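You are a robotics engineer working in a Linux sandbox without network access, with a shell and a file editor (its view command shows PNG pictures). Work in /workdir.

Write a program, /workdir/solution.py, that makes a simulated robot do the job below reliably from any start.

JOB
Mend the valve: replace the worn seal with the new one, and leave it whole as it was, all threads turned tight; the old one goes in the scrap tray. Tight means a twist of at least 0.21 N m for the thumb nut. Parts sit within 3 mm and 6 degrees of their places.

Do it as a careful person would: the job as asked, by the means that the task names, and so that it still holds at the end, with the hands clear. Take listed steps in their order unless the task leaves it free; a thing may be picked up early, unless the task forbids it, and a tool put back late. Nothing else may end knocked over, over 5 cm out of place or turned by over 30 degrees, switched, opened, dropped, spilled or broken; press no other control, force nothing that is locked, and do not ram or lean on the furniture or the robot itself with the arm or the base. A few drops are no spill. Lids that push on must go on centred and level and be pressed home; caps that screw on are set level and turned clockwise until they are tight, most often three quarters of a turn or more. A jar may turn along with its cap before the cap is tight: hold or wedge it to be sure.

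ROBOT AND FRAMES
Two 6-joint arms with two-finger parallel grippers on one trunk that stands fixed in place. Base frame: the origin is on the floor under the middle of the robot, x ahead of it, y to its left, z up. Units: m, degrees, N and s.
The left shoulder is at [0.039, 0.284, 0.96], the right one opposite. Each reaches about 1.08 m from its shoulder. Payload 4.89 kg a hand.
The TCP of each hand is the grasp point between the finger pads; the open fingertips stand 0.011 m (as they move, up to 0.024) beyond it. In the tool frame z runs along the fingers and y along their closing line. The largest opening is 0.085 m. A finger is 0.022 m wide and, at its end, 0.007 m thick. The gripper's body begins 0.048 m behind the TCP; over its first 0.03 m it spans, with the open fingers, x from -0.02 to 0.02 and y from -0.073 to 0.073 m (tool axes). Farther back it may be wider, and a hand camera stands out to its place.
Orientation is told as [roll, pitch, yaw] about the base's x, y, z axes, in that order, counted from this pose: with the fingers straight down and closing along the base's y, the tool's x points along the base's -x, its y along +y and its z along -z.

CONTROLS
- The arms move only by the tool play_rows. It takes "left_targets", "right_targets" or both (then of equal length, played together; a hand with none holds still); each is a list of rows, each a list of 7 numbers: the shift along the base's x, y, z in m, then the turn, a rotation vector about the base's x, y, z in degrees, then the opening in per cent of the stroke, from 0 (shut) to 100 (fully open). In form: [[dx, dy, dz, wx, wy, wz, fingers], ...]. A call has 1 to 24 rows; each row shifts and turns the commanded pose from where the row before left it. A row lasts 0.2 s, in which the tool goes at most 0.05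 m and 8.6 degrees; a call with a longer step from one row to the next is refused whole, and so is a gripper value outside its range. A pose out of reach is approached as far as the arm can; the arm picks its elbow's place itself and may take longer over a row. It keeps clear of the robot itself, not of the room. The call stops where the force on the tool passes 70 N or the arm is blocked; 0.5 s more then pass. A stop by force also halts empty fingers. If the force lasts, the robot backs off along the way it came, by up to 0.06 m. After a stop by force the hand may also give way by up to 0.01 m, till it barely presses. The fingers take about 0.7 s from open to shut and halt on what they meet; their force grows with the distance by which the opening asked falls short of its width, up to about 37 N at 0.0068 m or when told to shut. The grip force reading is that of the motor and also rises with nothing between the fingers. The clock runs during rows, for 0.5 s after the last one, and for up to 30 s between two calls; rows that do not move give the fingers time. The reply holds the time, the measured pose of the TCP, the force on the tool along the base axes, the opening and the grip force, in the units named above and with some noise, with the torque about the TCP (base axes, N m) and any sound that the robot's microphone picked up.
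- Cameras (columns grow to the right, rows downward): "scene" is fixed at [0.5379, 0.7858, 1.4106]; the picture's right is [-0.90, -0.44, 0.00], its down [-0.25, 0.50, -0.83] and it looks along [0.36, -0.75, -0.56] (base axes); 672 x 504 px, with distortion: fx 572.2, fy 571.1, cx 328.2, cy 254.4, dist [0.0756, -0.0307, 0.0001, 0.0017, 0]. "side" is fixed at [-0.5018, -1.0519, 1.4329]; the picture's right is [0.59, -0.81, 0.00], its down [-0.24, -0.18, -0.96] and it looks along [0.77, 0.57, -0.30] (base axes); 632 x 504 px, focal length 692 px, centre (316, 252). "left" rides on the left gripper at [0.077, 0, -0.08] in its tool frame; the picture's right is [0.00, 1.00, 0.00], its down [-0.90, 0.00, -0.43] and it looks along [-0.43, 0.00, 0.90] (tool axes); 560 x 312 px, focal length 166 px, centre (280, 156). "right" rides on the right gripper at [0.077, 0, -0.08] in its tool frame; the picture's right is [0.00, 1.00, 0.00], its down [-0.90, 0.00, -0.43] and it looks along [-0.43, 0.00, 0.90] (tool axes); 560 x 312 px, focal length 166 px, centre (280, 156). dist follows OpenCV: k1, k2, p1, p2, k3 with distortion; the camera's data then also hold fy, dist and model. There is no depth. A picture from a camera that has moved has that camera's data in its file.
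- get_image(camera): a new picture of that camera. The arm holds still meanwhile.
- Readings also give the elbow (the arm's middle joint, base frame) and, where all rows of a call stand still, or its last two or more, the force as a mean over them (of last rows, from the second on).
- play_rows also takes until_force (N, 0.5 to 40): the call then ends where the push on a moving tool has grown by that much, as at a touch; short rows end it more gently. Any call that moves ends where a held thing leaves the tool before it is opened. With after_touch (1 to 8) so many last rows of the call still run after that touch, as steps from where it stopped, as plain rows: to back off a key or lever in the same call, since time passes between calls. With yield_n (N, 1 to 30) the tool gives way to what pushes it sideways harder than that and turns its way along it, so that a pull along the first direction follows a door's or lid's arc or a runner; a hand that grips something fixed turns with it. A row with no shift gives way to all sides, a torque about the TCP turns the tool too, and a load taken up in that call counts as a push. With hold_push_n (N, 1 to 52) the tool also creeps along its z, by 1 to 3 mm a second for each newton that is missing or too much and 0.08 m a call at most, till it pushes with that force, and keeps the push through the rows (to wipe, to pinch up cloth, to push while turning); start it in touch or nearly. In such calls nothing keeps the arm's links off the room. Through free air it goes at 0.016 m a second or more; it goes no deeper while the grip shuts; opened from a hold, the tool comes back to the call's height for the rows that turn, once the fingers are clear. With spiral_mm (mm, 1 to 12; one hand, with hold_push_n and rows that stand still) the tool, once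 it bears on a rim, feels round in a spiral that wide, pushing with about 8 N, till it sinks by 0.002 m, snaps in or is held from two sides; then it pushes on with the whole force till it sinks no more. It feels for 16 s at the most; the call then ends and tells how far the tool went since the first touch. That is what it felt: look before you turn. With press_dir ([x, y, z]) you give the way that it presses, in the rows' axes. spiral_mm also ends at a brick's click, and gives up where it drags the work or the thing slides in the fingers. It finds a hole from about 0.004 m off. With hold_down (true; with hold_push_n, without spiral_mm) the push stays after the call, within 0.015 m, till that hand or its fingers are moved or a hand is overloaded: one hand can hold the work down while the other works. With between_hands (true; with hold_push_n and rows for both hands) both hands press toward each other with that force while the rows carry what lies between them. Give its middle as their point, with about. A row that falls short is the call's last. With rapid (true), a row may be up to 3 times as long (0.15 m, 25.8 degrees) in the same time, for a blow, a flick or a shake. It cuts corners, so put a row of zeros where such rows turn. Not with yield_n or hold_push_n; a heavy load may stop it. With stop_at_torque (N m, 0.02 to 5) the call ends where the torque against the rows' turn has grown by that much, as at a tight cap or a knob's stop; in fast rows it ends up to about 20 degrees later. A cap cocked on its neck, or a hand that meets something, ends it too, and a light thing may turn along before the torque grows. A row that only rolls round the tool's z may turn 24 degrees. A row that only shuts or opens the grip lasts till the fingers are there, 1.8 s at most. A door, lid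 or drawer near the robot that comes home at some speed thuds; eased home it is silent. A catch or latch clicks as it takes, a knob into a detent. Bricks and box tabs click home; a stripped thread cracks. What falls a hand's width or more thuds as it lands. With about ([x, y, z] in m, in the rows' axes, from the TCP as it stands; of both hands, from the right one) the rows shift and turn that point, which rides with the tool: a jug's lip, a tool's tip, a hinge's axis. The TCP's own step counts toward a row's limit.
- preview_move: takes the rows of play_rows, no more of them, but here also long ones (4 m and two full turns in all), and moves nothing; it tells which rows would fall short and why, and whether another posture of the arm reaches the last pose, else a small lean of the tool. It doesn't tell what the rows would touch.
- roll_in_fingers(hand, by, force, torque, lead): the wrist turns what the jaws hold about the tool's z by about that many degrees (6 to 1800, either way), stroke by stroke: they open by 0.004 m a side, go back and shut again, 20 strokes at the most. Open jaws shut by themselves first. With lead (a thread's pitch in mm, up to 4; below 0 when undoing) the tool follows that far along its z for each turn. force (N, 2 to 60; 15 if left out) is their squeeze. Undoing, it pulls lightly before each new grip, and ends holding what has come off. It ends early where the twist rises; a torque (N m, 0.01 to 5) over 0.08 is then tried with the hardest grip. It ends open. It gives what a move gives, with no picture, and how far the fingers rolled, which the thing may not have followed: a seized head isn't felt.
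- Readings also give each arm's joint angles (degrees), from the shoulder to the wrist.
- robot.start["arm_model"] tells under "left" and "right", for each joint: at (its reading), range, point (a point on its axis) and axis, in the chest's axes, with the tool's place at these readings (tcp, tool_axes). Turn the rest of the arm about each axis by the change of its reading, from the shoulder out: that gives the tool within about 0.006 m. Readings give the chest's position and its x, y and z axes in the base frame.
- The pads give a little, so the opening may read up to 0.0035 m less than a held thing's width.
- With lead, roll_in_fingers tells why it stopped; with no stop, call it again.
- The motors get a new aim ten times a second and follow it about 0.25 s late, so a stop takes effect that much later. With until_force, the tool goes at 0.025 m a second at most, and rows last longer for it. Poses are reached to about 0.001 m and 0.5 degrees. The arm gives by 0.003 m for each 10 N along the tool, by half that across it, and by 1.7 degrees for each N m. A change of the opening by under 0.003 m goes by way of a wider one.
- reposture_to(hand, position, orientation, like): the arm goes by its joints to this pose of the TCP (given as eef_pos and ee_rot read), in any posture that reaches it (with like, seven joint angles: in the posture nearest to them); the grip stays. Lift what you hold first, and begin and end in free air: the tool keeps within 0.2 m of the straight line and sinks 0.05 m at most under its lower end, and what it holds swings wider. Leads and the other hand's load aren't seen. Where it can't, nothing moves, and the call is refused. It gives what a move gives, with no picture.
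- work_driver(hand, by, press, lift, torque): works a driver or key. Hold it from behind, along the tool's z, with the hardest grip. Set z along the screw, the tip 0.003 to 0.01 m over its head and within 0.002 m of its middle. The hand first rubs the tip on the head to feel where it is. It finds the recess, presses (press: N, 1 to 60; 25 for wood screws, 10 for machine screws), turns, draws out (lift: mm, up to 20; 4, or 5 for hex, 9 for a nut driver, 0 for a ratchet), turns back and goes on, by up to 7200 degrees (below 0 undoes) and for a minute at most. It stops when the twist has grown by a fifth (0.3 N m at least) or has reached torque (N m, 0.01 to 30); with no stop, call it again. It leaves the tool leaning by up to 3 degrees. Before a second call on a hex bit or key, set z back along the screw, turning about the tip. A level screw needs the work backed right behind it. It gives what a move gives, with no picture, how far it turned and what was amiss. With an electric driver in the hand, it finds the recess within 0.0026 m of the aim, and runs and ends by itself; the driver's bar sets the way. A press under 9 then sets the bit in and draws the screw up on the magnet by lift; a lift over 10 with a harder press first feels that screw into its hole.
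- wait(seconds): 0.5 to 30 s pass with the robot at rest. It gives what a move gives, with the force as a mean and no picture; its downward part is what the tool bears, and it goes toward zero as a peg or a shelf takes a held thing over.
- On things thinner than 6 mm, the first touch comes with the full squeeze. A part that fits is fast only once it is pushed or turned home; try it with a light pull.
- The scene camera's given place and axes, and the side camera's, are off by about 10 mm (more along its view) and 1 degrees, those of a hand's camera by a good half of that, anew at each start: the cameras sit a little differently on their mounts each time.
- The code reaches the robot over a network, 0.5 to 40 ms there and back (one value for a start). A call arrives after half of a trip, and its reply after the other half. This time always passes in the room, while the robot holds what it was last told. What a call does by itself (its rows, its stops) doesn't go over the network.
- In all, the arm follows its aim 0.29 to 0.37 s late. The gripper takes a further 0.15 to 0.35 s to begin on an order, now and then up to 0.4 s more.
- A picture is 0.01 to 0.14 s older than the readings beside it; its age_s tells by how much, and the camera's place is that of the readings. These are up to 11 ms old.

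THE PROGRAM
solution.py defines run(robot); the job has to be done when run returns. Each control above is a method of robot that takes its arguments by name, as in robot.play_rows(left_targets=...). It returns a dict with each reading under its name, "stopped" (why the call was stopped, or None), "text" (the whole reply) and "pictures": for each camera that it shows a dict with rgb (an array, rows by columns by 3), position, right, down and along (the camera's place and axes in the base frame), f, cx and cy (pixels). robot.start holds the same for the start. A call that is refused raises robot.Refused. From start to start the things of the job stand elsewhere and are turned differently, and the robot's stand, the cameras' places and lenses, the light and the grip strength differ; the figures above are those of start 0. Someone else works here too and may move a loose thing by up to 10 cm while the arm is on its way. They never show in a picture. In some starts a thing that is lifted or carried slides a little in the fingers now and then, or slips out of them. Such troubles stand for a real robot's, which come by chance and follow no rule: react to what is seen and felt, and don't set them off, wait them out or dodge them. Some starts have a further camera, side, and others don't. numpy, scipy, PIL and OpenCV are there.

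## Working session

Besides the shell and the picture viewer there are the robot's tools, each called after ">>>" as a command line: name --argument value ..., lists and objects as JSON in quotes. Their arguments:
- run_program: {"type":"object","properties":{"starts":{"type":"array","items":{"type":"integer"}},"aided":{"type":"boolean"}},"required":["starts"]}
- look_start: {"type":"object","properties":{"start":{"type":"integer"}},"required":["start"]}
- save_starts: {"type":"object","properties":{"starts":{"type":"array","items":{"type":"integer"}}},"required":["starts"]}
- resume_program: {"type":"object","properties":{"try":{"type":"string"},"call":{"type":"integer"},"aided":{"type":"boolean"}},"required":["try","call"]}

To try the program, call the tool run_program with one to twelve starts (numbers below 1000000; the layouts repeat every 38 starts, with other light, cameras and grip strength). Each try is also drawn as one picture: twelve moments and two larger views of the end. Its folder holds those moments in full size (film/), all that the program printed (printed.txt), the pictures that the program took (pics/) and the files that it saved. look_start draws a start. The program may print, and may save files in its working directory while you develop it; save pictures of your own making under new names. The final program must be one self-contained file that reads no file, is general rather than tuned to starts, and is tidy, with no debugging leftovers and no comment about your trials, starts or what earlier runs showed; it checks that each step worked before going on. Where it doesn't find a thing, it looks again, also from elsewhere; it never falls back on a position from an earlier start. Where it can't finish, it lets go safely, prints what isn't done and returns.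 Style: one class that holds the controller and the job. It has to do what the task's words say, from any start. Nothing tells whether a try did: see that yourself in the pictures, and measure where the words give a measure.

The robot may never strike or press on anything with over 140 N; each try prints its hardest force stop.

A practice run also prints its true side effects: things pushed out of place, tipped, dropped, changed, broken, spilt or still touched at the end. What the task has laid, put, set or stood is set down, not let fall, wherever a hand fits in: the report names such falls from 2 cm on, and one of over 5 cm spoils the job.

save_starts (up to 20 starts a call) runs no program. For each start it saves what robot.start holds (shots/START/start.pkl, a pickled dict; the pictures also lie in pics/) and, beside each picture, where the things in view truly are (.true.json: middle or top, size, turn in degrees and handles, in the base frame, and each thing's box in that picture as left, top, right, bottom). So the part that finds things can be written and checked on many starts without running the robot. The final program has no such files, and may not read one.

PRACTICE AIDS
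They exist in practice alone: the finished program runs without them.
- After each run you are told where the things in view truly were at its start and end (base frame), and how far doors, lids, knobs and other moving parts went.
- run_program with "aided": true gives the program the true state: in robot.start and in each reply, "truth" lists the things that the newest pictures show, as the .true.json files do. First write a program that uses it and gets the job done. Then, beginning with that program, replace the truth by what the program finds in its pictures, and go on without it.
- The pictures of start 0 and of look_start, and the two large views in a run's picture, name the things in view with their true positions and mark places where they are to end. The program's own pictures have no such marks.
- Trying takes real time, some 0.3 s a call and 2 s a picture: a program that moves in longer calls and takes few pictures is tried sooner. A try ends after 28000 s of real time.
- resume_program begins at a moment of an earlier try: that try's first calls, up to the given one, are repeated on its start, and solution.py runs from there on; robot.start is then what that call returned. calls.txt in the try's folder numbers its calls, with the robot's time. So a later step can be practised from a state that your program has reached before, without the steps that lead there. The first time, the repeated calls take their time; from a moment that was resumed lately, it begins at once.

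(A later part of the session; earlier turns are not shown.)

```bash
cd /workdir && sed -n 330,700p dev/control.py; cat dev/hooks.py
```

```text
        sin, cos = np.sin(np.radians(tilt)), np.cos(np.radians(tilt))
        return pose(-0.021 * sin, 0, item['tips'] + fingertip(item['width']) * cos + 0.011 * sin, pitch=-tilt)

    def approach(self, item, goal):
        """Come to just over an item, following it if it has been moved; returns the hand's pose for gripping it."""
        self.gape(item['gape'])
        for _ in range(TRIES):
            place = item['place']
            tilt = next((tilt for tilt in (0, 15, 25) if all(
                self.reaches(raised(frame @ self.grasp(item, tilt), 0.1)) for frame in (place, goal))), 35)
            hover = raised(place @ self.grasp(item, tilt), HOVER)
            self.travel(hover)
            if distance(self.find(item), place) < 0.012 and distance(self.hand(), hover) < 0.01:
                return item['place'] @ self.grasp(item, tilt)
        raise RuntimeError(f"the {item['name']} does not stay in its place")

    def close_on(self, item):
        self.grip(0)
        if abs(self.opening() - item['width']) > 0.004:
            self.grip(item['gape'])
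            raise RuntimeError(f"the fingers did not close on the {item['name']}")

    def descend(self, item, grasp):
        """Bring the open fingers down round an item."""
        self.move(raised(grasp, 0.028), step=0.02)
        if self.feel(grasp, 6, step=0.005) and distance(self.hand(), grasp) > 0.003:
            raise RuntimeError(f"something is in the way of the {item['name']}")

    def pick(self, item, goal):
        grasp = self.approach(item, goal)
        self.descend(item, grasp)
        in_valve = distance(item['place'], self.home(item)) < 0.02
        if in_valve and item['part'] is NUT:
            self.unscrew(item)
            return
        self.settle(grasp)
        if not in_valve:
            seen = self.recognise(self.look(), item['part'], [item['place']])
            if seen is None or distance(seen, item['place']) > 0.005:
                raise RuntimeError(f"the {item['name']} is no longer between the fingers")
        self.close_on(item)
        item['held'] = np.linalg.inv(grasp) @ item['place']
        if self.feel(raised(grasp, item['entry'] + 0.005 if in_valve else 0.01), 20, step=0.005):
            raise RuntimeError(f"the {item['name']} did not come away with the hand")

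    def carry(self, item, goal, height):
        """Bring the item to a height over its goal, and see how it sits in the fingers."""
        self.travel(raised(goal, height) @ np.linalg.inv(item['held']), 0.075 - item['held'][2, 3])
        self.measure_hold(item)

    def release(self, item):
        item['place'], item['held'] = self.hand() @ item['held'], None
        self.grip(item['gape'])
        self.lift_clear()

    def lift_clear(self):
        self.play([[0, 0, rise, 0, 0, 0] for rise in (0.005, 0.01, 0.015, 0.02, 0.025)])

    def set_down(self, item, goal):
        """Lower the item until it stands on the table or in the tray, and let go."""
        self.carry(item, goal, 0.04)
        target = goal @ np.linalg.inv(item['held'])
        self.move(raised(target, 0.012), step=0.01)
        touched = self.feel(raised(target, -0.008), 3)
        if not touched or self.hand()[2, 3] > target[2, 3] + 0.006:
            raise RuntimeError(f"the {item['name']} does not come to stand")
        self.release(item)

    def insert(self, item, goal):
        """Lower the item into its place in the valve, feeling for the way in where it catches."""
        entry = item['entry'] + (self.home(item) - goal)[2, 3]
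        for _ in range(3):
            self.carry(item, goal, entry + 0.014)
            target = goal @ np.linalg.inv(item['held'])
            aside = np.zeros(2)
            if item['part'] is COVER:       # it has to get onto the rotor's shaft first, wherever that stands
                aside = (self.items['rotor']['place'] - goal)[:2, 3]
            self.settle(pose(*aside, entry + 0.003) @ target)
            for height in np.append(np.arange(entry - 0.002, 0, -0.005), -0.004):
                if self.feel(pose(*aside * (height > 0.028), height) @ target, 4, step=0.002):
                    break
            for _ in range(3):
                short = (self.hand() - target)[2, 3]
                if short < 0.002:
                    self.release(item)
                    return
                self.play([np.zeros(6)] * 3, hold_push_n=6, spiral_mm=3)
                if short - (self.hand() - target)[2, 3] < 0.001:
                    break
            self.feel(raised(self.hand(), entry + 0.005 - (self.hand() - target)[2, 3]), 20, step=0.005)
        raise RuntimeError(f"the {item['name']} does not go into its place")

    def recover(self):
        """After a step has failed: set down what the hand still holds, open it and lift it clear."""
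        for item in self.items.values():
            if item['held'] is not None:
                if self.opening() > 0.004:
                    target = self.parking(item) @ np.linalg.inv(item['held'])
                    self.travel(raised(target, 0.04), 0.085 - item['held'][2, 3])
                    self.feel(raised(target, -0.015), 3)
                self.release(item)
        if self.side in self.valve and self.local(self.hand())[2, 3] < 0.11:
            self.move(raised(self.hand(), 0.11 - self.local(self.hand())[2, 3]), step=0.015)

    def bring(self, item, goal, tolerance, put):
        """Move an item to its goal, again if need be, until it is seen there."""
        self.use(item['side'])
        if distance(item['place'], goal) > tolerance or distance(self.find(item), goal) > tolerance:
            self.pick(item, goal)
            put(item, goal)
            if distance(self.find(item), goal) > tolerance:
                raise RuntimeError(f"the {item['name']} is not where it was put")

    # ------------------------------------------------------------ thumb nuts

    def wrist(self):
        """How far the hand is turned from the middle of its range."""
        return wrap(yaw_of(self.hand()) - self.bearing(self.hand()))

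    def wind_up(self, item, rise, way):
        """Turn the open hand back for a new stroke in the given direction, and grip the nut."""
        self.gape(item['gape'])
        turn = -way * SWING / 2 - self.wrist()
        count = int(abs(turn) / 22) + 1
        self.play([[0, 0, 0, 0, 0, turn / count]] * count)
        self.settle(level(raised(self.home(item), rise), yaw_of(self.hand())) @ self.grasp(item))
        self.close_on(item)

    def turn_nut(self, angle, count, **options):
        """Turn the gripped nut in equal rows, following its thread; anticlockwise counts as positive."""
        return self.play([[0, 0, PITCH * angle / count / 360, 0, 0, angle / count]] * count, **options)

    def unscrew(self, item):
        """Undo a nut stroke by stroke until it comes off at a light pull."""
        rise = np.clip((item['place'] - self.home(item))[2, 3], 0, THREAD)
        for _ in range(16):
            self.wind_up(item, min(rise, THREAD), 1)
            self.turn_nut(SWING, 14)
            rise += PITCH * SWING / 360
            if rise > THREAD - 0.001:
                before = self.hand()
                if not self.feel(raised(before, 0.004), 4, step=0.001) and not self.feel(raised(before, 0.02), 6):
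                    item['held'] = np.linalg.inv(self.grasp(item))
                    return
                self.move(before)
        self.grip(item['gape'])
        raise RuntimeError(f"the {item['name']} does not come off")

    def tighten(self, item, rise):
        """Turn the gripped nut on in small steps until it is tight, slips or runs free; returns the twist reached."""
        twists, reached = [], 0
        while reached < TIGHT and len(twists) < (30 if reached > 0.1 else 8):
            if self.wrist() + SWING / 2 < (0 if twists else 50):
                self.wind_up(item, rise, -1)
            self.turn_nut(-4, 1)
            twists.append(self.torque())
            reached = max(reached, sum(twists[-3:]) / 3)
        return reached

    def screw_down(self, item):
        """Run a nut down its stud, stroke by stroke, and tighten it; returns the twist reached."""
        rise = np.clip((item['place'] - self.home(item))[2, 3], 0, THREAD)
        self.descend(item, raised(self.home(item), rise) @ self.grasp(item))
        self.wind_up(item, rise, -1)
        seated, reached = rise < 0.0005, 0
        for _ in range(20):
            if seated:
                reached = self.tighten(item, rise)
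                if reached > TIGHT_ENOUGH:
                    break
            if self.wrist() + SWING / 2 < 20:
                self.wind_up(item, rise, -1)
            if rise > THREAD - 0.002:
                self.play([[0, 0, -0.0006, 0, 0, 0]])       # a light push starts the thread
            before = self.wrist()
            room = before + SWING / 2
            stopped = self.turn_nut(-room, int(room / (20 if rise > 0.0015 else 12)) + 1, stop_at_torque=0.12)
            seated = bool(stopped) or self.torque() > 0.12
            rise = max(rise - PITCH * (before - self.wrist()) / 360, 0)
        self.turn_nut(1, 1)
        self.grip(item['gape'])
        self.lift_clear()
        return reached

    # ------------------------------------------------------------ steps

    def take_off(self, name):
        item = self.items[name]
        self.bring(item, self.parking(item), 0.02, self.set_down)

    def scrap(self):
        item = self.items['worn seal']
        self.use(item['side'])
        self.find_tray()
        goal = level(self.tray, yaw_of(self.valve[self.side])) @ pose(-0.005, 0, TRAY_FLOOR)
        self.bring(item, goal, 0.02, self.set_down)
        self.find_tray()
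        if np.abs(np.linalg.inv(self.tray) @ item['place'] - pose(z=TRAY_FLOOR))[:3, 3].max() > 0.022:
            raise RuntimeError('the worn seal is not in the tray')

    def put_in(self, name):
        item = self.items[name]
        self.bring(item, self.home(item), 0.0025, self.insert)

    def fasten(self, name):
        item = self.items[name]
        self.use(item['side'])
        home = self.home(item)
        if distance(item['place'], home) > 0.01 or distance(self.find(item), home) > 0.01:
            self.bring(item, raised(home, THREAD), 0.003, self.insert)
        reached = self.screw_down(item)
        item['place'] = home
        if distance(self.find(item), home) > 0.002:
            self.take_off(name)
            raise RuntimeError(f'the {name} did not run down onto the cover')
        if reached < TIGHT_ENOUGH:
            raise RuntimeError(f'the {name} does not get tight')

    def prepare(self, side):
        self.use(side)
        self.calibrate()

    def attempt(self, step, *arguments):
        """Do a step, and do it anew when it fails; tells whether it is done."""
        for _ in range(TRIES):
            try:
                step(*arguments)
                return True
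            except (RuntimeError, self.robot.Refused) as trouble:
                print(f'Trouble: {trouble}.')
            try:
                self.recover()
            except (RuntimeError, self.robot.Refused) as trouble:
                print(f'Trouble: {trouble}.')
        return False

    def work(self):
        nuts = ('right nut', 'left nut')
        steps = [('find the valve', self.find_valve)]
        steps += [(f'calibrate the {side} camera', self.prepare, side) for side in ('right', 'left')]
        steps += [('find the scrap tray and the new seal', self.survey)]
        steps += [(f'take off the {name}', self.take_off, name) for name in ('handle', *nuts, 'cover', 'rotor')]
        steps += [('put the worn seal in the scrap tray', self.scrap)]
        steps += [(f'put in the {name}', self.put_in, name) for name in ('new seal', 'rotor', 'cover')]
        steps += [(f'screw down the {name}', self.fasten, name) for name in nuts]
        steps += [('put on the handle', self.put_in, 'handle')]
        while steps and self.attempt(*steps[0][1:]):
            steps.pop(0)
        self.attempt(self.withdraw)
        print('Not done: ' + '; '.join(step[0] for step in steps) + '.' if steps else 'The valve is mended.')


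def run(robot):
    ValveMender(robot).work()


# ================= development hooks =================
import pickle, time as _time, traceback
np.set_printoptions(precision=1, suppress=True, linewidth=220)
_LOG = open('log.txt', 'w')
_S = dict(n=0, truth=None, m=None, depth=0)
def _six(T): return np.r_[T[:3, 3] * 1000, Rotation.from_matrix(T[:3, :3]).as_rotvec(degrees=True)]
def _log(*a):
    m = _S['m']
    print('%7.1f' % (m.reading['time'] if m else 0), ' ' * _S['depth'], *a, file=_LOG, flush=True)
_print = print
def print(*a, **k):
    _print(*a, **k)
    if 'file' not in k: _log('PRINT', *a)
_NAMES = {'handle': 'valve handle', 'left nut': 'thumb nut', 'right nut': 'thumb nut', 'cover': 'valve cover', 'rotor': 'valve rotor', 'worn seal': 'worn seal', 'new seal': 'new seal'}
def _truth(item, place):
    c = [t for t in _S['truth'] or [] if t['name'] == _NAMES[item['name']]]
    if not c: return ''
    t = min(c, key=lambda t: np.linalg.norm(np.array(t['centre']) - place[:3, 3]))
    P = pose(*t['centre'][:2], t['foot_top_z'][0], t['yaw'] + 90)
    if item['name'] == 'handle': P = pose(*t['centre'], t['yaw'] + 90, -t['tilt']) @ pose(.0285, 0, -.013)
    return 'truth %s yaw %.0f tilt %s err %s' % (P[:3, 3] * 1000, t['yaw'] + 90, t['tilt'], (place - P)[:3, 3] * 1000)
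def _wrap(name, after=None):
    f = getattr(ValveMender, name)
    def g(self, *a, **k):
        _S['m'] = self
        tag = name + ' ' + ' '.join(x['name'] if isinstance(x, dict) and 'name' in x else x if isinstance(x, str) else '' for x in a)
        if after is None: _log('>', tag)
        _S['depth'] += 1
        try:
            r = f(self, *a, **k)
        finally:
            _S['depth'] -= 1
        if after is not None:
            out = after(self, r, *a, **k)
            if out: _log(tag, out)
        return r
    setattr(ValveMender, name, g)
def _state(m):
    r, h = m.reading, m.side
    L = m.local(m.hand()) if h in m.valve else m.hand()
    return '%s %s F%s T%s op %.1f/%.0f' % (h[0], _six(L), r[h + '_force'], r[h + '_torque'], r[h + '_opening'] * 1000, r[h + '_grasp_force'])
def _played(m, r, steps, **k):
    extra = [x[:110] for x in m.reading['text'].split('\n') if not x.startswith(('left_', 'right_', 'chest', 'time', 'stopped')) and 'joints allow' not in x]
    return '%d %s %s %s %s' % (len(steps), k or '', _state(m), 'STOP ' + r[:150] if r else '', extra or '')
def _look(self):
    r = self.robot.get_image(camera=self.side); _S['truth'] = r.get('truth'); picture = r['pictures'][self.side]
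    a = (picture, self.hand() @ self.mount[self.side], self.hand(), self.opening())
    _S['n'] += 1
    pickle.dump((dict(picture, rgb=cv2.imencode('.png', picture['rgb'])[1]), *a[1:], _S['truth'], self.valve.get(self.side)), open('v%03d.pkl' % _S['n'], 'wb'))
    _log('LOOK', _S['n'])
    return make_view(*a)
ValveMender.look = _look
_fit, _share = fit, colour_share
def fit(*a, **k):
    r = _fit(*a, **k); _S['fits'] = _S.get('fits', []) + [round(float(r[2]), 2)]; return r
def colour_share(*a):
    r = _share(*a); _S['fits'][-1] = (_S['fits'][-1], round(float(r), 2)); return r
def _fits():
    f = _S.pop('fits', []); return str(f if len(f) < 12 else sorted(f, key=lambda x: -(x[0] if isinstance(x, tuple) else x))[:5] + [len(f)])
for _n in ('take_off', 'scrap', 'put_in', 'fasten', 'survey', 'pick', 'set_down', 'insert', 'recover', 'unscrew', 'screw_down', 'release'): _wrap(_n)
_wrap('play', _played)
_wrap('tighten', lambda m, r, *a: 'reached %.2f' % r)
_wrap('reaches', lambda m, r, t: '' if r else 'NO %s' % _six(t))
_wrap('valve_in', lambda m, r, *a: '%s %s' % (None if r is None else _six(r), _fits()))
_wrap('calibrate', lambda m, r: '%s mount %s %s' % (_six(m.valve[m.side]), _six(m.mount[m.side]), _fits()))
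_wrap('recognise', lambda m, r, *a: '%s %s' % (None if r is None else _six(m.local(r)), _fits()))
_wrap('spot', lambda m, r, item, v: 'none' if r is None else '%s %s %s' % (_six(m.local(r)), _truth(item, r), _fits()))
_wrap('measure_hold', lambda m, r, item: 'held %s %s %s' % (_six(item['held']), _fits(), _truth(item, m.hand() @ item['held'])))
def run(robot):
    try:
        m = ValveMender(robot); _S['m'] = m; m.work(); print('time', m.reading['time'], 'pictures', _S['n'])
    except Exception:
        print(traceback.format_exc())
```

```bash
cd /workdir && cat dev/lg.sh; ls runs | tail -20; dev/lg.sh 015_start1 800 1010 230 | head -150
```

```text
#!/bin/bash
# lg.sh run t0 t1
awk -v a=$2 -v b=$3 '$1>=a && $1<=b' /workdir/runs/$1*/log.txt | sed -E "s/  +/ /g; s/stopped in row ([0-9]+) \((right|left) hand\)/row \1/; s/'until_force'/uf/; s/the force on the tool changed by as much as asked.*/FORCE/; s/\[ /[/g; s/, /,/g" | cut -c1-${4:-200}
010_start0
011_start0
012_start0
013_start0
013_start1
013_start11
013_start15
013_start16
013_start2
013_start25
013_start32
014_start0
015_start1
015_start11
015_start2
015_start3
015_start32
015_start4
015_start5
015_start6
 800.7 play 13 r [-0.1 80.5 36.2 0.2 0.3 163.9] F[0.4,-0.3,0.4] T[-0.01,-0.03,0.02] op 47.0/0 
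 802.2 play 1 r [-0.1 80.4 36.8 0.2 0.3 163.9] F[0.9,-2.0,0.3] T[-0.08,0.03,-0.02] op 28.4/46 
 806.7 play 24 {'stop_at_torque': 0.12} r [0.5 79.7 36.2 0. 0.1 -46. ] F[0.7,-0.6,-0.6] T[0.05,-0.02,-0.09] op 26.8/46 STOP row 19: the torque grew by the amount asked; the commanded pose is now the measured one 
 807.5 play 1 r [0.5 79.7 36.2 0. 0.1 -49.7] F[-0.2,-1.2,1.0] T[0.04,-0.03,0.11] op 26.8/46 
 808.4 play 1 r [0.4 79.6 36.2 0.1 0.2 -53.4] F[0.0,-0.5,-0.5] T[0.01,-0.01,0.14] op 26.8/46 
 809.3 play 1 r [0.4 79.6 36.2 0.1 0.2 -57.5] F[0.2,-0.8,0.6] T[-0.05,-0.11,0.16] op 26.8/46 
 810.1 play 1 r [0.4 79.6 36.2 0.1 0.1 -61.7] F[-0.6,0.1,0.2] T[-0.02,-0.02,0.12] op 26.8/46 
 811.0 play 1 r [0.3 79.6 36.2 0.1 0.1 -65.7] F[-0.4,0.5,0.2] T[0.02,-0.03,0.13] op 26.8/46 
 811.9 play 1 r [0.3 79.6 36.1 0.1 0.1 -69.6] F[-0.2,0.2,-0.4] T[-0.01,0.04,0.12] op 26.8/46 
 812.7 play 1 r [0.3 79.6 36.1 -0. 0.2 -73.5] F[-3.1,-2.0,0.0] T[-0.01,-0.06,0.17] op 26.8/46 
 813.6 play 1 r [0.3 79.6 36.1 -0. 0.2 -77.4] F[-4.3,-2.3,1.4] T[0.01,0.02,0.17] op 26.8/46 
 814.4 play 1 r [0.2 79.6 36.1 -0. 0.2 -81.4] F[0.1,-0.2,0.4] T[0.01,-0.07,0.24] op 26.8/47 
 815.3 play 1 r [0.2 79.6 36.1 -0. 0.2 -85.3] F[-3.1,-0.8,2.1] T[-0.18,-0.03,0.27] op 26.8/46 
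 816.1 play 1 r [0.1 79.5 36.1 -0. 0.2 -89.1] F[1.7,0.1,-1.3] T[0.08,0.23,0.25] op 26.8/46 
 817.0 play 1 r [0.1 79.5 36.1 0. 0.2 -93.4] F[1.3,0.7,0.4] T[0.09,0.24,0.27] op 26.8/46 
 817.9 play 1 r [0.1 79.6 36.1 -0.1 0.1 -97.1] F[-1.9,-1.6,0.4] T[0.16,0.22,0.34] op 26.8/46 
 818.7 play 1 r [0.1 79.6 36.1 -0.2 0.1 -100.8] F[-1.3,-3.1,0.6] T[0.04,-0.06,0.4] op 26.8/45 
 818.7 tighten left nut reached 0.34
 819.6 play 1 r [0.1 79.6 36.1 0. 0.2 -100.9] F[-5.0,-0.7,1.5] T[-0.22,-0.09,0.1] op 26.8/46 
 821.7 play 1 r [-0. 79.6 36.1 0. 0.2 -100.8] F[-0.2,0.0,0.0] T[0.0,0.01,0.02] op 46.8/0 
 823.4 play 5 r [1.7 79.7 111.3 0.1 0.1 -100.8] F[0.2,-0.4,-0.4] T[-0.02,0.04,0.0] op 46.8/0 
 823.4 LOOK 56
 823.4 recognise [0.3 80.3 9.3 0. -0. -0. ] [(0.86,0.87)]
 823.4 spot left nut [0.3 80.2 9. 0. 0. -0. ] truth [750. 30. 849.] yaw 193 tilt 0 err [0.2 -0.2 -0.3] [0.86]
 823.4 > put_in handle
 823.4 > pick handle 
 826.9 play 14 r [-35.4 -291.3 110.5 0. -6.3 0.7] F[0.2,0.0,0.4] T[-0.02,0.02,0.01] op 46.8/0 
 828.2 play 3 r [-33.1 -288.6 3.3 -0.1 -6.3 0.1] F[0.3,-0.3,0.1] T[0.02,-0.05,-0.01] op 46.8/0 
 828.2 LOOK 57
 828.2 recognise [-31.1 -290.6 -98. -0. -6.2 0.4] [(0.85,0.98)]
 828.2 spot handle [-30.9 -290.6 -98.5 0. -6.3 0.4] truth [720.7 -340. 741.1] yaw 0 tilt 6 err [-1.4 -1. 0.1] [0.84]
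 829.5 play 3 r [-34.1 -292.3 -44.6 -0.1 -6.1 0.6] F[-0.3,-0.3,-0.6] T[0.02,-0.01,0.0] op 46.8/0 
 831.4 play 6 {uf: 6} r [-32.2 -290.4 -73.3 0.2 -6.5 0.5] F[1.4,0.6,0.3] T[0.01,0.03,-0.01] op 46.8/0 
 832.2 play 1 r [-33.6 -290.2 -72.5 -0.1 -6.1 0.6] F[-0.7,-0.9,-0.4] T[0.0,0.01,0.02] op 46.8/0 
 832.2 LOOK 58
 832.2 recognise [-31.1 -290.3 -99.1 -0. -5.4 0.2] [(0.79,0.95)]
 833.7 play 1 r [-33.6 -290.1 -72.5 -0.1 -6.1 0.6] F[-0.3,-1.0,-0.1] T[-0.03,0.01,-0.03] op 28.0/45 
 834.8 play 2 {uf: 20} r [-34.7 -291.8 -62. 0.2 -6.5 -0. ] F[-0.3,0.0,-0.7] T[-0.01,0.0,0.0] op 28.0/46 
 834.8 > insert handle 
 836.9 play 5 r [-36.2 -291.5 100.5 0.2 -6.5 -0. ] F[-0.2,-0.7,0.7] T[0.0,-0.04,-0.01] op 0.0/34 STOP row 5: the held thing left the tool; the commanded pose is now the measured one 
 836.9 PRINT Trouble: the right hand was stopped (row 5: the held thing left the tool; the commanded pose is now the measured one).
 836.9 > recover 
 836.9 > release handle
 838.6 play 1 r [-36.2 -291.5 100.5 0.2 -6.5 -0. ] F[-1.0,-0.2,0.6] T[0.04,0.0,0.02] op 46.2/0 
 840.3 play 5 r [-35.5 -290.4 174.5 0.2 -6.5 -0. ] F[-0.1,0.4,-0.3] T[-0.01,0.01,0.01] op 46.2/0 
 840.3 > put_in handle
 840.3 > pick handle 
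 841.1 play 1 r [-37. -291.8 175.7 0.2 -6.5 -0. ] F[0.0,0.7,-0.2] T[0.0,0.0,0.01] op 46.2/0 
 841.1 LOOK 59
 841.1 recognise None [(0.37,0.19)]
 841.1 recognise [-31.6 -271.4 -98. 0.4 -6.2 5.2] [(0.77,0.97),(0.49,0.82),(0.32,0.77),(0.44,0.49),(0.54,0.82),(0.68,0.28),(0.64,0.25),(0.32,0.18)]
 841.1 spot handle [-31.3 -271.3 -98.5 0.3 -6.3 5.3] truth [691.4 -339.9 781.5] yaw -84 tilt 90 err [27.5 18.3 -40.3] [0.77]
 843.4 play 5 r [-36.1 -272.9 4.3 0.2 -6.4 5.4] F[0.2,1.3,0.0] T[0.03,0.03,0.01] op 46.2/0 
 843.4 LOOK 60
 843.4 recognise [-31.3 -270.3 -97.8 0.2 -6.2 5.8] [(0.72,0.91)]
 843.4 spot handle [-31. -270.2 -98.5 0.3 -6.3 5.8] truth [691.4 -339.9 781.5] yaw -84 tilt 90 err [27.8 19.3 -40.3] [0.7]
 844.7 play 3 r [-33. -268.8 -46.1 0.4 -6.3 6. ] F[-0.1,0.4,-0.2] T[-0.04,-0.03,-0.01] op 46.2/0 
 846.6 play 6 {uf: 6} r [-32.7 -271.1 -72.8 0.4 -6.3 5.9] F[0.6,-0.5,1.1] T[0.01,0.03,0.02] op 46.2/0 
 847.5 play 1 r [-33.3 -271.6 -72.6 0.4 -6.3 5.9] F[0.3,0.4,1.0] T[-0.02,0.01,0.02] op 46.2/0 
 848.3 play 1 r [-34. -270.8 -72.5 0.4 -6.3 5.9] F[0.2,-0.6,0.5] T[0.0,0.02,-0.03] op 46.2/0 
 848.3 LOOK 61
 848.3 recognise [-31. -270.8 -98.2 0.4 -6.5 5.2] [(0.54,0.88)]
 850.5 play 1 r [-34. -270.8 -72.4 0.4 -6.3 5.8] F[-0.3,-0.3,0.5] T[0.0,-0.01,-0.04] op 26.2/46 
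 851.5 play 2 {uf: 20} r [-32.9 -269.9 -63.7 0.4 -6.3 5.8] F[0.3,-0.2,-0.1] T[0.02,0.01,-0.01] op 26.2/46 
 851.5 > insert handle 
 853.2 play 5 r [-32.4 -268.8 101.7 0.1 -6.1 5.7] F[0.5,-0.3,-0.4] T[-0.03,-0.02,-0.01] op 26.2/46 
 855.3 play 7 r [-1.5 -1.1 100. -0.1 -2.1 0.1] F[-0.1,-0.1,-1.0] T[-0.01,0.0,0.01] op 26.2/46 
 856.1 play 1 r [-1.3 0.2 92.5 -0.1 -2.1 0.1] F[0.2,-0.2,-0.7] T[-0.03,0.02,0.01] op 26.2/46 
 856.1 LOOK 62
 856.1 measure_hold handle held [-1.2 1.2 -24.5 -0.3 1.3 -0.2] [0.64,(0.63,0.96),0.63,0.62,0.61,19] truth [711.3 -41.3 948.5] yaw 138 tilt 90 err [37.1 -7.6 -40.8]
 857.3 play 1 r [-0.4 -1.3 79.8 0.5 -3. 0.1] F[0.5,-0.3,0.0] T[0.04,-0.03,-0.03] op 26.2/46 
 858.5 play 3 {uf: 4} r [-0.6 -1.1 78.5 0. -3.3 0.1] F[-0.2,-1.1,0.5] T[0.01,-0.03,-0.03] op 26.2/45 STOP row 3: the force on the tool changed by as much as was asked; the commanded pose now lies on the row's line,as far along as 
 875.8 play 3 {'hold_push_n': 6,'spiral_mm': 3} r [-0.8 1.9 78.4 0.1 -3.5 -0.3] F[-0.5,-0.2,5.8] T[-0.03,0.03,0.0] op 26.2/46 ['the right tool went since the first touch: [-0.0003,0.003,0.0]']
 876.7 play 1 {uf: 20} r [-0.5 1. 78.5 0.1 -3.6 0.1] F[0.0,0.6,1.2] T[-0.01,-0.01,0.01] op 26.2/45 
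 877.5 play 1 r [-0.1 -1.4 90.4 0.5 -3.3 0.1] F[-0.8,-0.2,0.2] T[-0.02,-0.03,0.0] op 26.2/46 
 877.5 LOOK 63
 877.5 measure_hold handle held [-1.4 1.3 -24.9 -0.4 2.2 -0.1] [0.66,(0.65,0.96),0.65,0.61,0.61,19] truth [726.2 -64.3 946.5] yaw -71 tilt 90 err [23.7 14.1 -41.3]
 878.8 play 1 r [-1. -1.1 80.4 0.4 -4.1 0.1] F[-0.1,-0.1,-1.0] T[0.01,0.02,0.02] op 26.2/46 
 880.1 play 3 {uf: 4} r [-0.6 -1.8 78.5 0.4 -4. 0.1] F[-0.4,-0.3,1.2] T[0.0,-0.05,-0.03] op 26.2/46 STOP row 3: the force on the tool changed by as much as was asked; the commanded pose now lies on the row's line,as far along as t
 897.4 play 3 {'hold_push_n': 6,'spiral_mm': 3} r [-0.7 1.1 78.5 0.1 -4.3 -0.2] F[-0.6,0.2,5.4] T[0.01,0.07,0.02] op 26.2/46 ['the right tool went since the first touch: [-0.0002,0.0029,0.0]']
 898.3 play 1 {uf: 20} r [-0.8 1.1 78.6 0.2 -4.4 0.3] F[0.0,-0.6,-0.1] T[0.02,0.0,0.03] op 26.2/46 
 899.2 play 1 r [-0.3 -2. 90.9 0.3 -3.8 0.3] F[0.6,-0.7,-0.4] T[0.02,-0.04,-0.01] op 26.2/46 
 899.2 LOOK 64
 899.2 measure_hold handle held [-1.5 1.3 -25.1 -0.4 2.9 -0.1] [0.61,0.61,(0.6,0.96),0.6,0.59,19] truth [723.4 -64.9 946.5] yaw -84 tilt 90 err [26.5 14. -41.1]
 900.5 play 1 r [-1.2 -1.7 81.3 0.4 -4.9 0.3] F[0.5,0.6,-0.4] T[0.0,0.02,0.02] op 26.2/46 
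 901.3 play 1 r [-0.4 -1.2 80.1 0.4 -4.9 -0.2] F[0.8,-0.1,-0.8] T[-0.02,-0.03,0.02] op 26.2/45 
 902.7 play 3 {uf: 4} r [-0.4 -1. 78.4 0.4 -4.9 -0.1] F[1.2,0.2,2.1] T[-0.02,-0.04,0.0] op 26.2/46 STOP row 3: the force on the tool changed by as much as was asked; the commanded pose now lies on the row's line,as far along as t 
 920.0 play 3 {'hold_push_n': 6,'spiral_mm': 3} r [-0.8 1.4 78.4 0.6 -5.3 -0.7] F[-1.3,-0.9,6.0] T[-0.01,0.05,-0.02] op 26.2/46 ['the right tool went since the first touch: [-0.0006,0.0026,0.0]']
 920.8 play 1 {uf: 20} r [-0.9 1.3 79.3 0.3 -4.9 0.2] F[0.1,0.0,-0.7] T[0.02,-0.06,0.02] op 26.2/46 
 920.8 PRINT Trouble: the handle does not go into its place.
 920.8 > recover 
 921.7 play 1 r [-0.1 1.7 109.7 0.4 -5. 0.1] F[-0.4,0.1,0.3] T[0.01,-0.05,-0.04] op 26.2/46 
 924.0 play 8 r [-36. -295.2 111.5 0.5 -9.2 0.3] F[0.2,1.5,-0.5] T[0.01,0.0,-0.01] op 26.2/46 
 925.4 play 4 r [-31.8 -289.1 -33.5 0.5 -9. -0.2] F[0.3,0.5,-0.1] T[-0.01,-0.02,0.05] op 26.2/46 
 928.7 play 19 {uf: 3} r [-28.9 -289.7 -69.2 0.5 -8.8 -0.2] F[0.6,1.1,0.6] T[0.01,0.02,-0.02] op 26.2/46 STOP row 14: the force on the tool changed by as much as was asked; the commanded pose now lies on the row's line,as far alon
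 928.7 > release handle
 930.0 play 1 r [-29. -289.7 -69.2 0.8 -9.3 -0.2] F[0.5,0.8,-0.6] T[0.02,0.0,-0.01] op 46.8/0 
 931.6 play 5 r [-29.3 -289.1 6.3 0.8 -9.3 -0.2] F[0.3,0.2,0.4] T[0.02,-0.01,0.01] op 46.8/0 
 933.7 play 7 r [-28.6 -290.2 110. 0.7 -9.3 -0.2] F[-0.7,-0.2,-0.3] T[-0.03,0.0,-0.01] op 46.8/0 
 933.7 > put_in handle
 933.7 > pick handle 
 935.0 play 3 r [-29.9 -288.4 7. -0.2 -6.1 -0.1] F[0.6,-0.1,0.1] T[0.02,0.0,0.0] op 46.8/0 
 935.0 LOOK 65
 935.0 recognise [-26.8 -289.1 -95. 0.2 -6.1 -2. ] [(0.65,0.92)]
 935.0 spot handle [-26.8 -289.1 -95. 0.2 -6.1 -2. ] truth [694.8 -354. 781.5] yaw 269 tilt 90 err [28.5 14.5 -36.8] []
 936.3 play 3 r [-28.6 -287.9 -43.6 0.1 -5.7 -1.8] F[0.2,0.5,-0.1] T[-0.01,0.01,0.02] op 46.8/0 
 938.2 play 6 {uf: 6} r [-30.5 -289.5 -67.8 0.4 -6.1 -1.8] F[0.8,-0.4,0.1] T[-0.01,0.0,0.03] op 46.8/0 
 939.0 play 1 r [-29.1 -289.5 -69.9 -0. -6.5 -2.4] F[1.0,0.1,0.3] T[-0.01,0.02,-0.01] op 46.8/0 
 939.9 play 1 r [-29.8 -288.8 -69. 0.4 -6.2 -1.9] F[-0.5,0.1,0.1] T[-0.01,-0.02,0.03] op 46.8/0 
 939.9 LOOK 66
 939.9 recognise [-25.8 -289.7 -96.8 0.2 -6.4 -2.5] [(0.58,0.88)]
 941.4 play 1 r [-29.7 -289. -68.3 0.3 -6.2 -1.9] F[-0.3,0.2,1.2] T[-0.02,0.02,0.01] op 25.6/46 
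 942.5 play 2 {uf: 20} r [-29.7 -288.6 -58.7 0.1 -5.9 -1.9] F[0.4,-0.3,0.3] T[-0.02,-0.01,-0.04] op 25.6/46 
 942.5 > insert handle 
 943.9 play 4 r [-31.9 -290.4 99.6 0.1 -5.8 -1.9] F[0.0,-0.2,0.4] T[0.02,-0.01,0.01] op 25.6/46 
 946.7 play 8 r [-1.2 0.5 101. 0.1 -2. -0.2] F[0.4,-0.2,0.1] T[-0.01,0.01,0.06] op 0.0/37 STOP row 8: the held thing left the tool; the commanded pose is now the measured one 
 946.7 PRINT Trouble: the right hand was stopped (row 8: the held thing left the tool; the commanded pose is now the measured one).
 946.7 > recover 
 946.7 > release handle
 948.1 play 1 r [-1.2 0.5 101. 0.1 -2. -0.2] F[0.1,0.4,-0.4] T[0.0,-0.05,0.02] op 47.0/0 
 949.8 play 5 r [-2.5 -0.2 175.7 0.1 -2. -0.2] F[-0.3,-0.4,0.7] T[0.0,0.02,0.03] op 47.0/0 
 949.8 > put_in handle
 949.8 > pick handle 
 950.7 play 1 r [-0.8 0.7 176.6 0.1 -2. -0.2] F[0.4,-0.8,0.9] T[-0.02,0.04,-0.02] op 47.0/0 
 950.7 LOOK 67
 950.7 recognise None [(0.4,0.34)]
 950.7 recognise [170.9 130.5 -98.8 -3.8 -5.7 -85.9] [(0.69,0.85),(0.5,0.85),(0.36,0.43),(0.4,0.4),(0.49,0.94),(0.64,0.75),(0.39,0.43)]
 950.7 spot handle [170. 130.4 -98.5 -4.8 -5.1 -86.5] truth [604.1 -155.4 781.5] yaw 186 tilt 90 err [315.9 235.5 -40.3] [0.69]
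 950.7 reaches NO [919.8 83. 867. -4.8 -5.1 -86.4]
 950.7 reaches NO [919.4 88.6 868.5 -16.1 -17.1 -85.5]
 950.7 reaches NO [919.2 92.1 868.5 -23.6 -25.1 -84.2]
 954.2 play 13 r [34.5 102.2 176.2 -15.8 -26.8 -59.8] F[-0.3,0.1,-0.1] T[-0.01,0.0,0.0] op 47.0/0 ['right hand out of reach,approached as far as the arm can: row 10 (row 10: joint 3 at its end (1 is at the sho']
 955.0 play 4 r [35.2 101.6 174.6 -15.9 -26.8 -59.7] F[0.6,-0.3,-0.9] T[0.03,-0.03,0.04] op 47.0/0 ['right hand out of reach,approached as far as the arm can: row 1 (row 1: joint 3 at its end (1 is at the shoul']
 955.9 play 6 r [37.2 101.8 172.6 -15.8 -27.2 -60.3] F[0.1,0.0,0.5] T[0.04,-0.02,0.05] op 47.0/0 ['right hand out of reach,approached as far as the arm can: row 1 (row 1: joint 3 at its end (1 is at the shoul']
 959.0 play 10 r [47.1 130.6 120.6 0. -0.1 0.1] F[0.0,0.2,-0.4] T[-0.02,0.0,-0.01] op 47.0/0 
 959.0 LOOK 68
 959.0 recognise [173.2 128.8 -98. -4.5 -5.3 -91.1] [(0.54,0.87)]
 959.0 spot handle [173.4 128.7 -98.5 -5. -4.9 -91.2] truth [604.1 -155.4 781.5] yaw 186 tilt 90 err [319.2 233.8 -40.3] [0.53]
 959.0 reaches NO [923.3 81.3 867. -5. -4.9 -91.2]
 959.0 reaches NO [923.5 86.9 868.5 -17. -16.6 -90.2]
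 959.0 reaches NO [923.6 90.4 868.5 -24.9 -24.3 -88.8]
 960.8 play 14 r [80.6 132.6 120.9 -2. -10.8 -23.5] F[0.4,-0.1,0.2] T[-0.01,-0.02,0.03] op 47.0/0 ['right hand out of reach,approached as far as the arm can: row 4 (row 4: joint 3 at its end (1 is at the shoul']
 961.6 play 10 r [82.7 132.2 119.6 -2.6 -12.3 -26.8] F[-0.4,-0.2,-0.1] T[0.01,-0.01,0.02] op 47.0/0 ['right hand out of reach,approached as far as the arm can: row 1 (row 1: joint 3 at its end (1 is at the shoul']
 962.5 play 10 r [86.8 131.8 113.5 -3.3 -13.9 -30. ] F[-0.2,0.8,-0.5] T[-0.02,0.0,-0.01] op 47.0/0 ['right hand out of reach,approached as far as the arm can: row 1 (row 1: joint 3 at its end (1 is at the shoul']
 964.2 play 5 r [50.3 127.7 118.8 0.2 -0.2 0.1] F[0.0,0.0,-0.1] T[0.01,-0.01,0.04] op 47.0/0 
 964.2 LOOK 69
 964.2 recognise [173.3 128.7 -98.4 -4.9 -5. -92.5] [(0.56,0.88)]
 964.2 spot handle [173.2 128.6 -98.5 -5.1 -4.9 -92.6] truth [604.1 -155.4 781.5] yaw 186 tilt 90 err [319.1 233.7 -40.3] [0.56]
 964.2 reaches NO [923.3 81.2 867. -5.1 -4.9 -92.6]
 964.2 reaches NO [923.5 86.8 868.5 -17.2 -16.4 -91.5]
```

```bash
cd /workdir && grep -n "PRINT" runs/01[45]_start*/log.txt | sed -E 's/  +/ /g' | cut -c1-220; ls runs/015_start1 | head -30; ls runs/015_start1/film
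```

```text
runs/014_start0/log.txt:458: 510.1 PRINT Trouble: the fingers did not close on the rotor.
runs/014_start0/log.txt:480: 524.0 PRINT Trouble: the right hand was stopped (stopped in row 5 (right hand): the held thing left the tool; the commanded pose is now the measured one).
runs/014_start0/log.txt:862: 964.2 PRINT The valve is mended.
runs/014_start0/log.txt:863: 964.2 PRINT time 964.2 pictures 69
runs/015_start1/log.txt:476: 558.7 PRINT Trouble: the right nut is not where it was put.
runs/015_start1/log.txt:658: 836.9 PRINT Trouble: the right hand was stopped (stopped in row 5 (right hand): the held thing left the tool; the commanded pose is now the measured one).
runs/015_start1/log.txt:707: 920.8 PRINT Trouble: the handle does not go into its place.
runs/015_start1/log.txt:734: 946.7 PRINT Trouble: the right hand was stopped (stopped in row 8 (right hand): the held thing left the tool; the commanded pose is now the measured one).
runs/015_start1/log.txt:786: 974.5 PRINT Trouble: the handle does not stay in its place.
runs/015_start1/log.txt:840: 1001.0 PRINT Trouble: the handle does not stay in its place.
runs/015_start1/log.txt:847: 1009.8 PRINT Not done: put on the handle.
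runs/015_start1/log.txt:848: 1009.8 PRINT time 1009.8 pictures 76
runs/015_start11/log.txt:577: 715.7 PRINT Trouble: the left nut is not where it was put.
runs/015_start11/log.txt:690: 873.7 PRINT The valve is mended.
runs/015_start11/log.txt:691: 873.7 PRINT time 873.7 pictures 60
runs/015_start2/log.txt:299: 386.2 PRINT Trouble: the worn seal does not come to stand.
runs/015_start2/log.txt:517: 601.7 PRINT Trouble: the right nut is not where it was put.
runs/015_start2/log.txt:527: 605.6 PRINT Trouble: something is in the way of the right nut.
runs/015_start2/log.txt:538: 611.6 PRINT Trouble: something is in the way of the right nut.
runs/015_start2/log.txt:544: 615.5 PRINT Trouble: the right hand was stopped (stopped in row 3 (right hand): the force on the tool passed its limit at 70 N (the readings are from after the stop); the commanded pose is no
runs/015_start2/log.txt:555: 620.9 PRINT Trouble: something is in the way of the right nut.
runs/015_start2/log.txt:560: 627.7 PRINT Not done: screw down the right nut; screw down the left nut; put on the handle.
runs/015_start2/log.txt:561: 627.7 PRINT time 627.7 pictures 57
runs/015_start3/log.txt:166: 211.9 PRINT Trouble: row 1 steps farther than a row can; nothing moved.
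runs/015_start3/log.txt:179: 217.6 PRINT Trouble: row 1 steps farther than a row can; nothing moved.
runs/015_start3/log.txt:192: 223.2 PRINT Trouble: row 1 steps farther than a row can; nothing moved.
runs/015_start3/log.txt:205: 229.0 PRINT Trouble: row 1 steps farther than a row can; nothing moved.
runs/015_start3/log.txt:218: 234.7 PRINT Trouble: row 1 steps farther than a row can; nothing moved.
runs/015_start3/log.txt:223: 241.5 PRINT Not done: take off the left nut; take off the cover; take off the rotor; put the worn seal in the scrap tray; put in the new seal; put in the rotor; put in the cover; screw down t
runs/015_start3/log.txt:224: 241.5 PRINT time 241.5 pictures 24
runs/015_start32/log.txt:650: 804.3 PRINT The valve is mended.
runs/015_start32/log.txt:651: 804.3 PRINT time 804.3 pictures 59
runs/015_start4/log.txt:661: 838.9 PRINT The valve is mended.
runs/015_start4/log.txt:662: 838.9 PRINT time 838.9 pictures 59
runs/015_start5/log.txt:347: 435.3 PRINT Trouble: the new seal is no longer between the fingers.
runs/015_start5/log.txt:507: 619.6 PRINT Trouble: the right nut is not where it was put.
runs/015_start5/log.txt:599: 766.7 PRINT Trouble: the left nut is no longer between the fingers.
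runs/015_start5/log.txt:614: 776.4 PRINT Trouble: the left nut is no longer between the fingers.
runs/015_start5/log.txt:630: 786.8 PRINT Trouble: the left nut is no longer between the fingers.
runs/015_start5/log.txt:663: 819.1 PRINT Trouble: the left nut is not where it was put.
runs/015_start5/log.txt:771: 980.3 PRINT The valve is mended.
runs/015_start5/log.txt:772: 980.3 PRINT time 980.3 pictures 71
runs/015_start6/log.txt:187: 240.6 PRINT Trouble: row 1 steps farther than a row can; nothing moved.
runs/015_start6/log.txt:201: 246.4 PRINT Trouble: row 1 steps farther than a row can; nothing moved.
runs/015_start6/log.txt:215: 252.3 PRINT Trouble: row 1 steps farther than a row can; nothing moved.
runs/015_start6/log.txt:229: 258.1 PRINT Trouble: row 1 steps farther than a row can; nothing moved.
runs/015_start6/log.txt:243: 264.0 PRINT Trouble: row 1 steps farther than a row can; nothing moved.
runs/015_start6/log.txt:248: 271.3 PRINT Not done: take off the left nut; take off the cover; take off the rotor; put the worn seal in the scrap tray; put in the new seal; put in the rotor; put in the cover; screw down t
runs/015_start6/log.txt:249: 271.3 PRINT time 271.3 pictures 24
calls.txt
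film
film.png
log.txt
pics
printed.txt
solution.py
v001.pkl
v002.pkl
v003.pkl
v004.pkl
v005.pkl
v006.pkl
v007.pkl
v008.pkl
v009.pkl
v010.pkl
v011.pkl
v012.pkl
v013.pkl
v014.pkl
v015.pkl
v016.pkl
v017.pkl
v018.pkl
v019.pkl
v020.pkl
v021.pkl
v022.pkl
v023.pkl
00_0s.png
01_44s.png
02_84s.png
03_121s.png
04_174s.png
05_249s.png
06_314s.png
07_432s.png
08_597s.png
09_741s.png
10_876s.png
11_1010s.png
```

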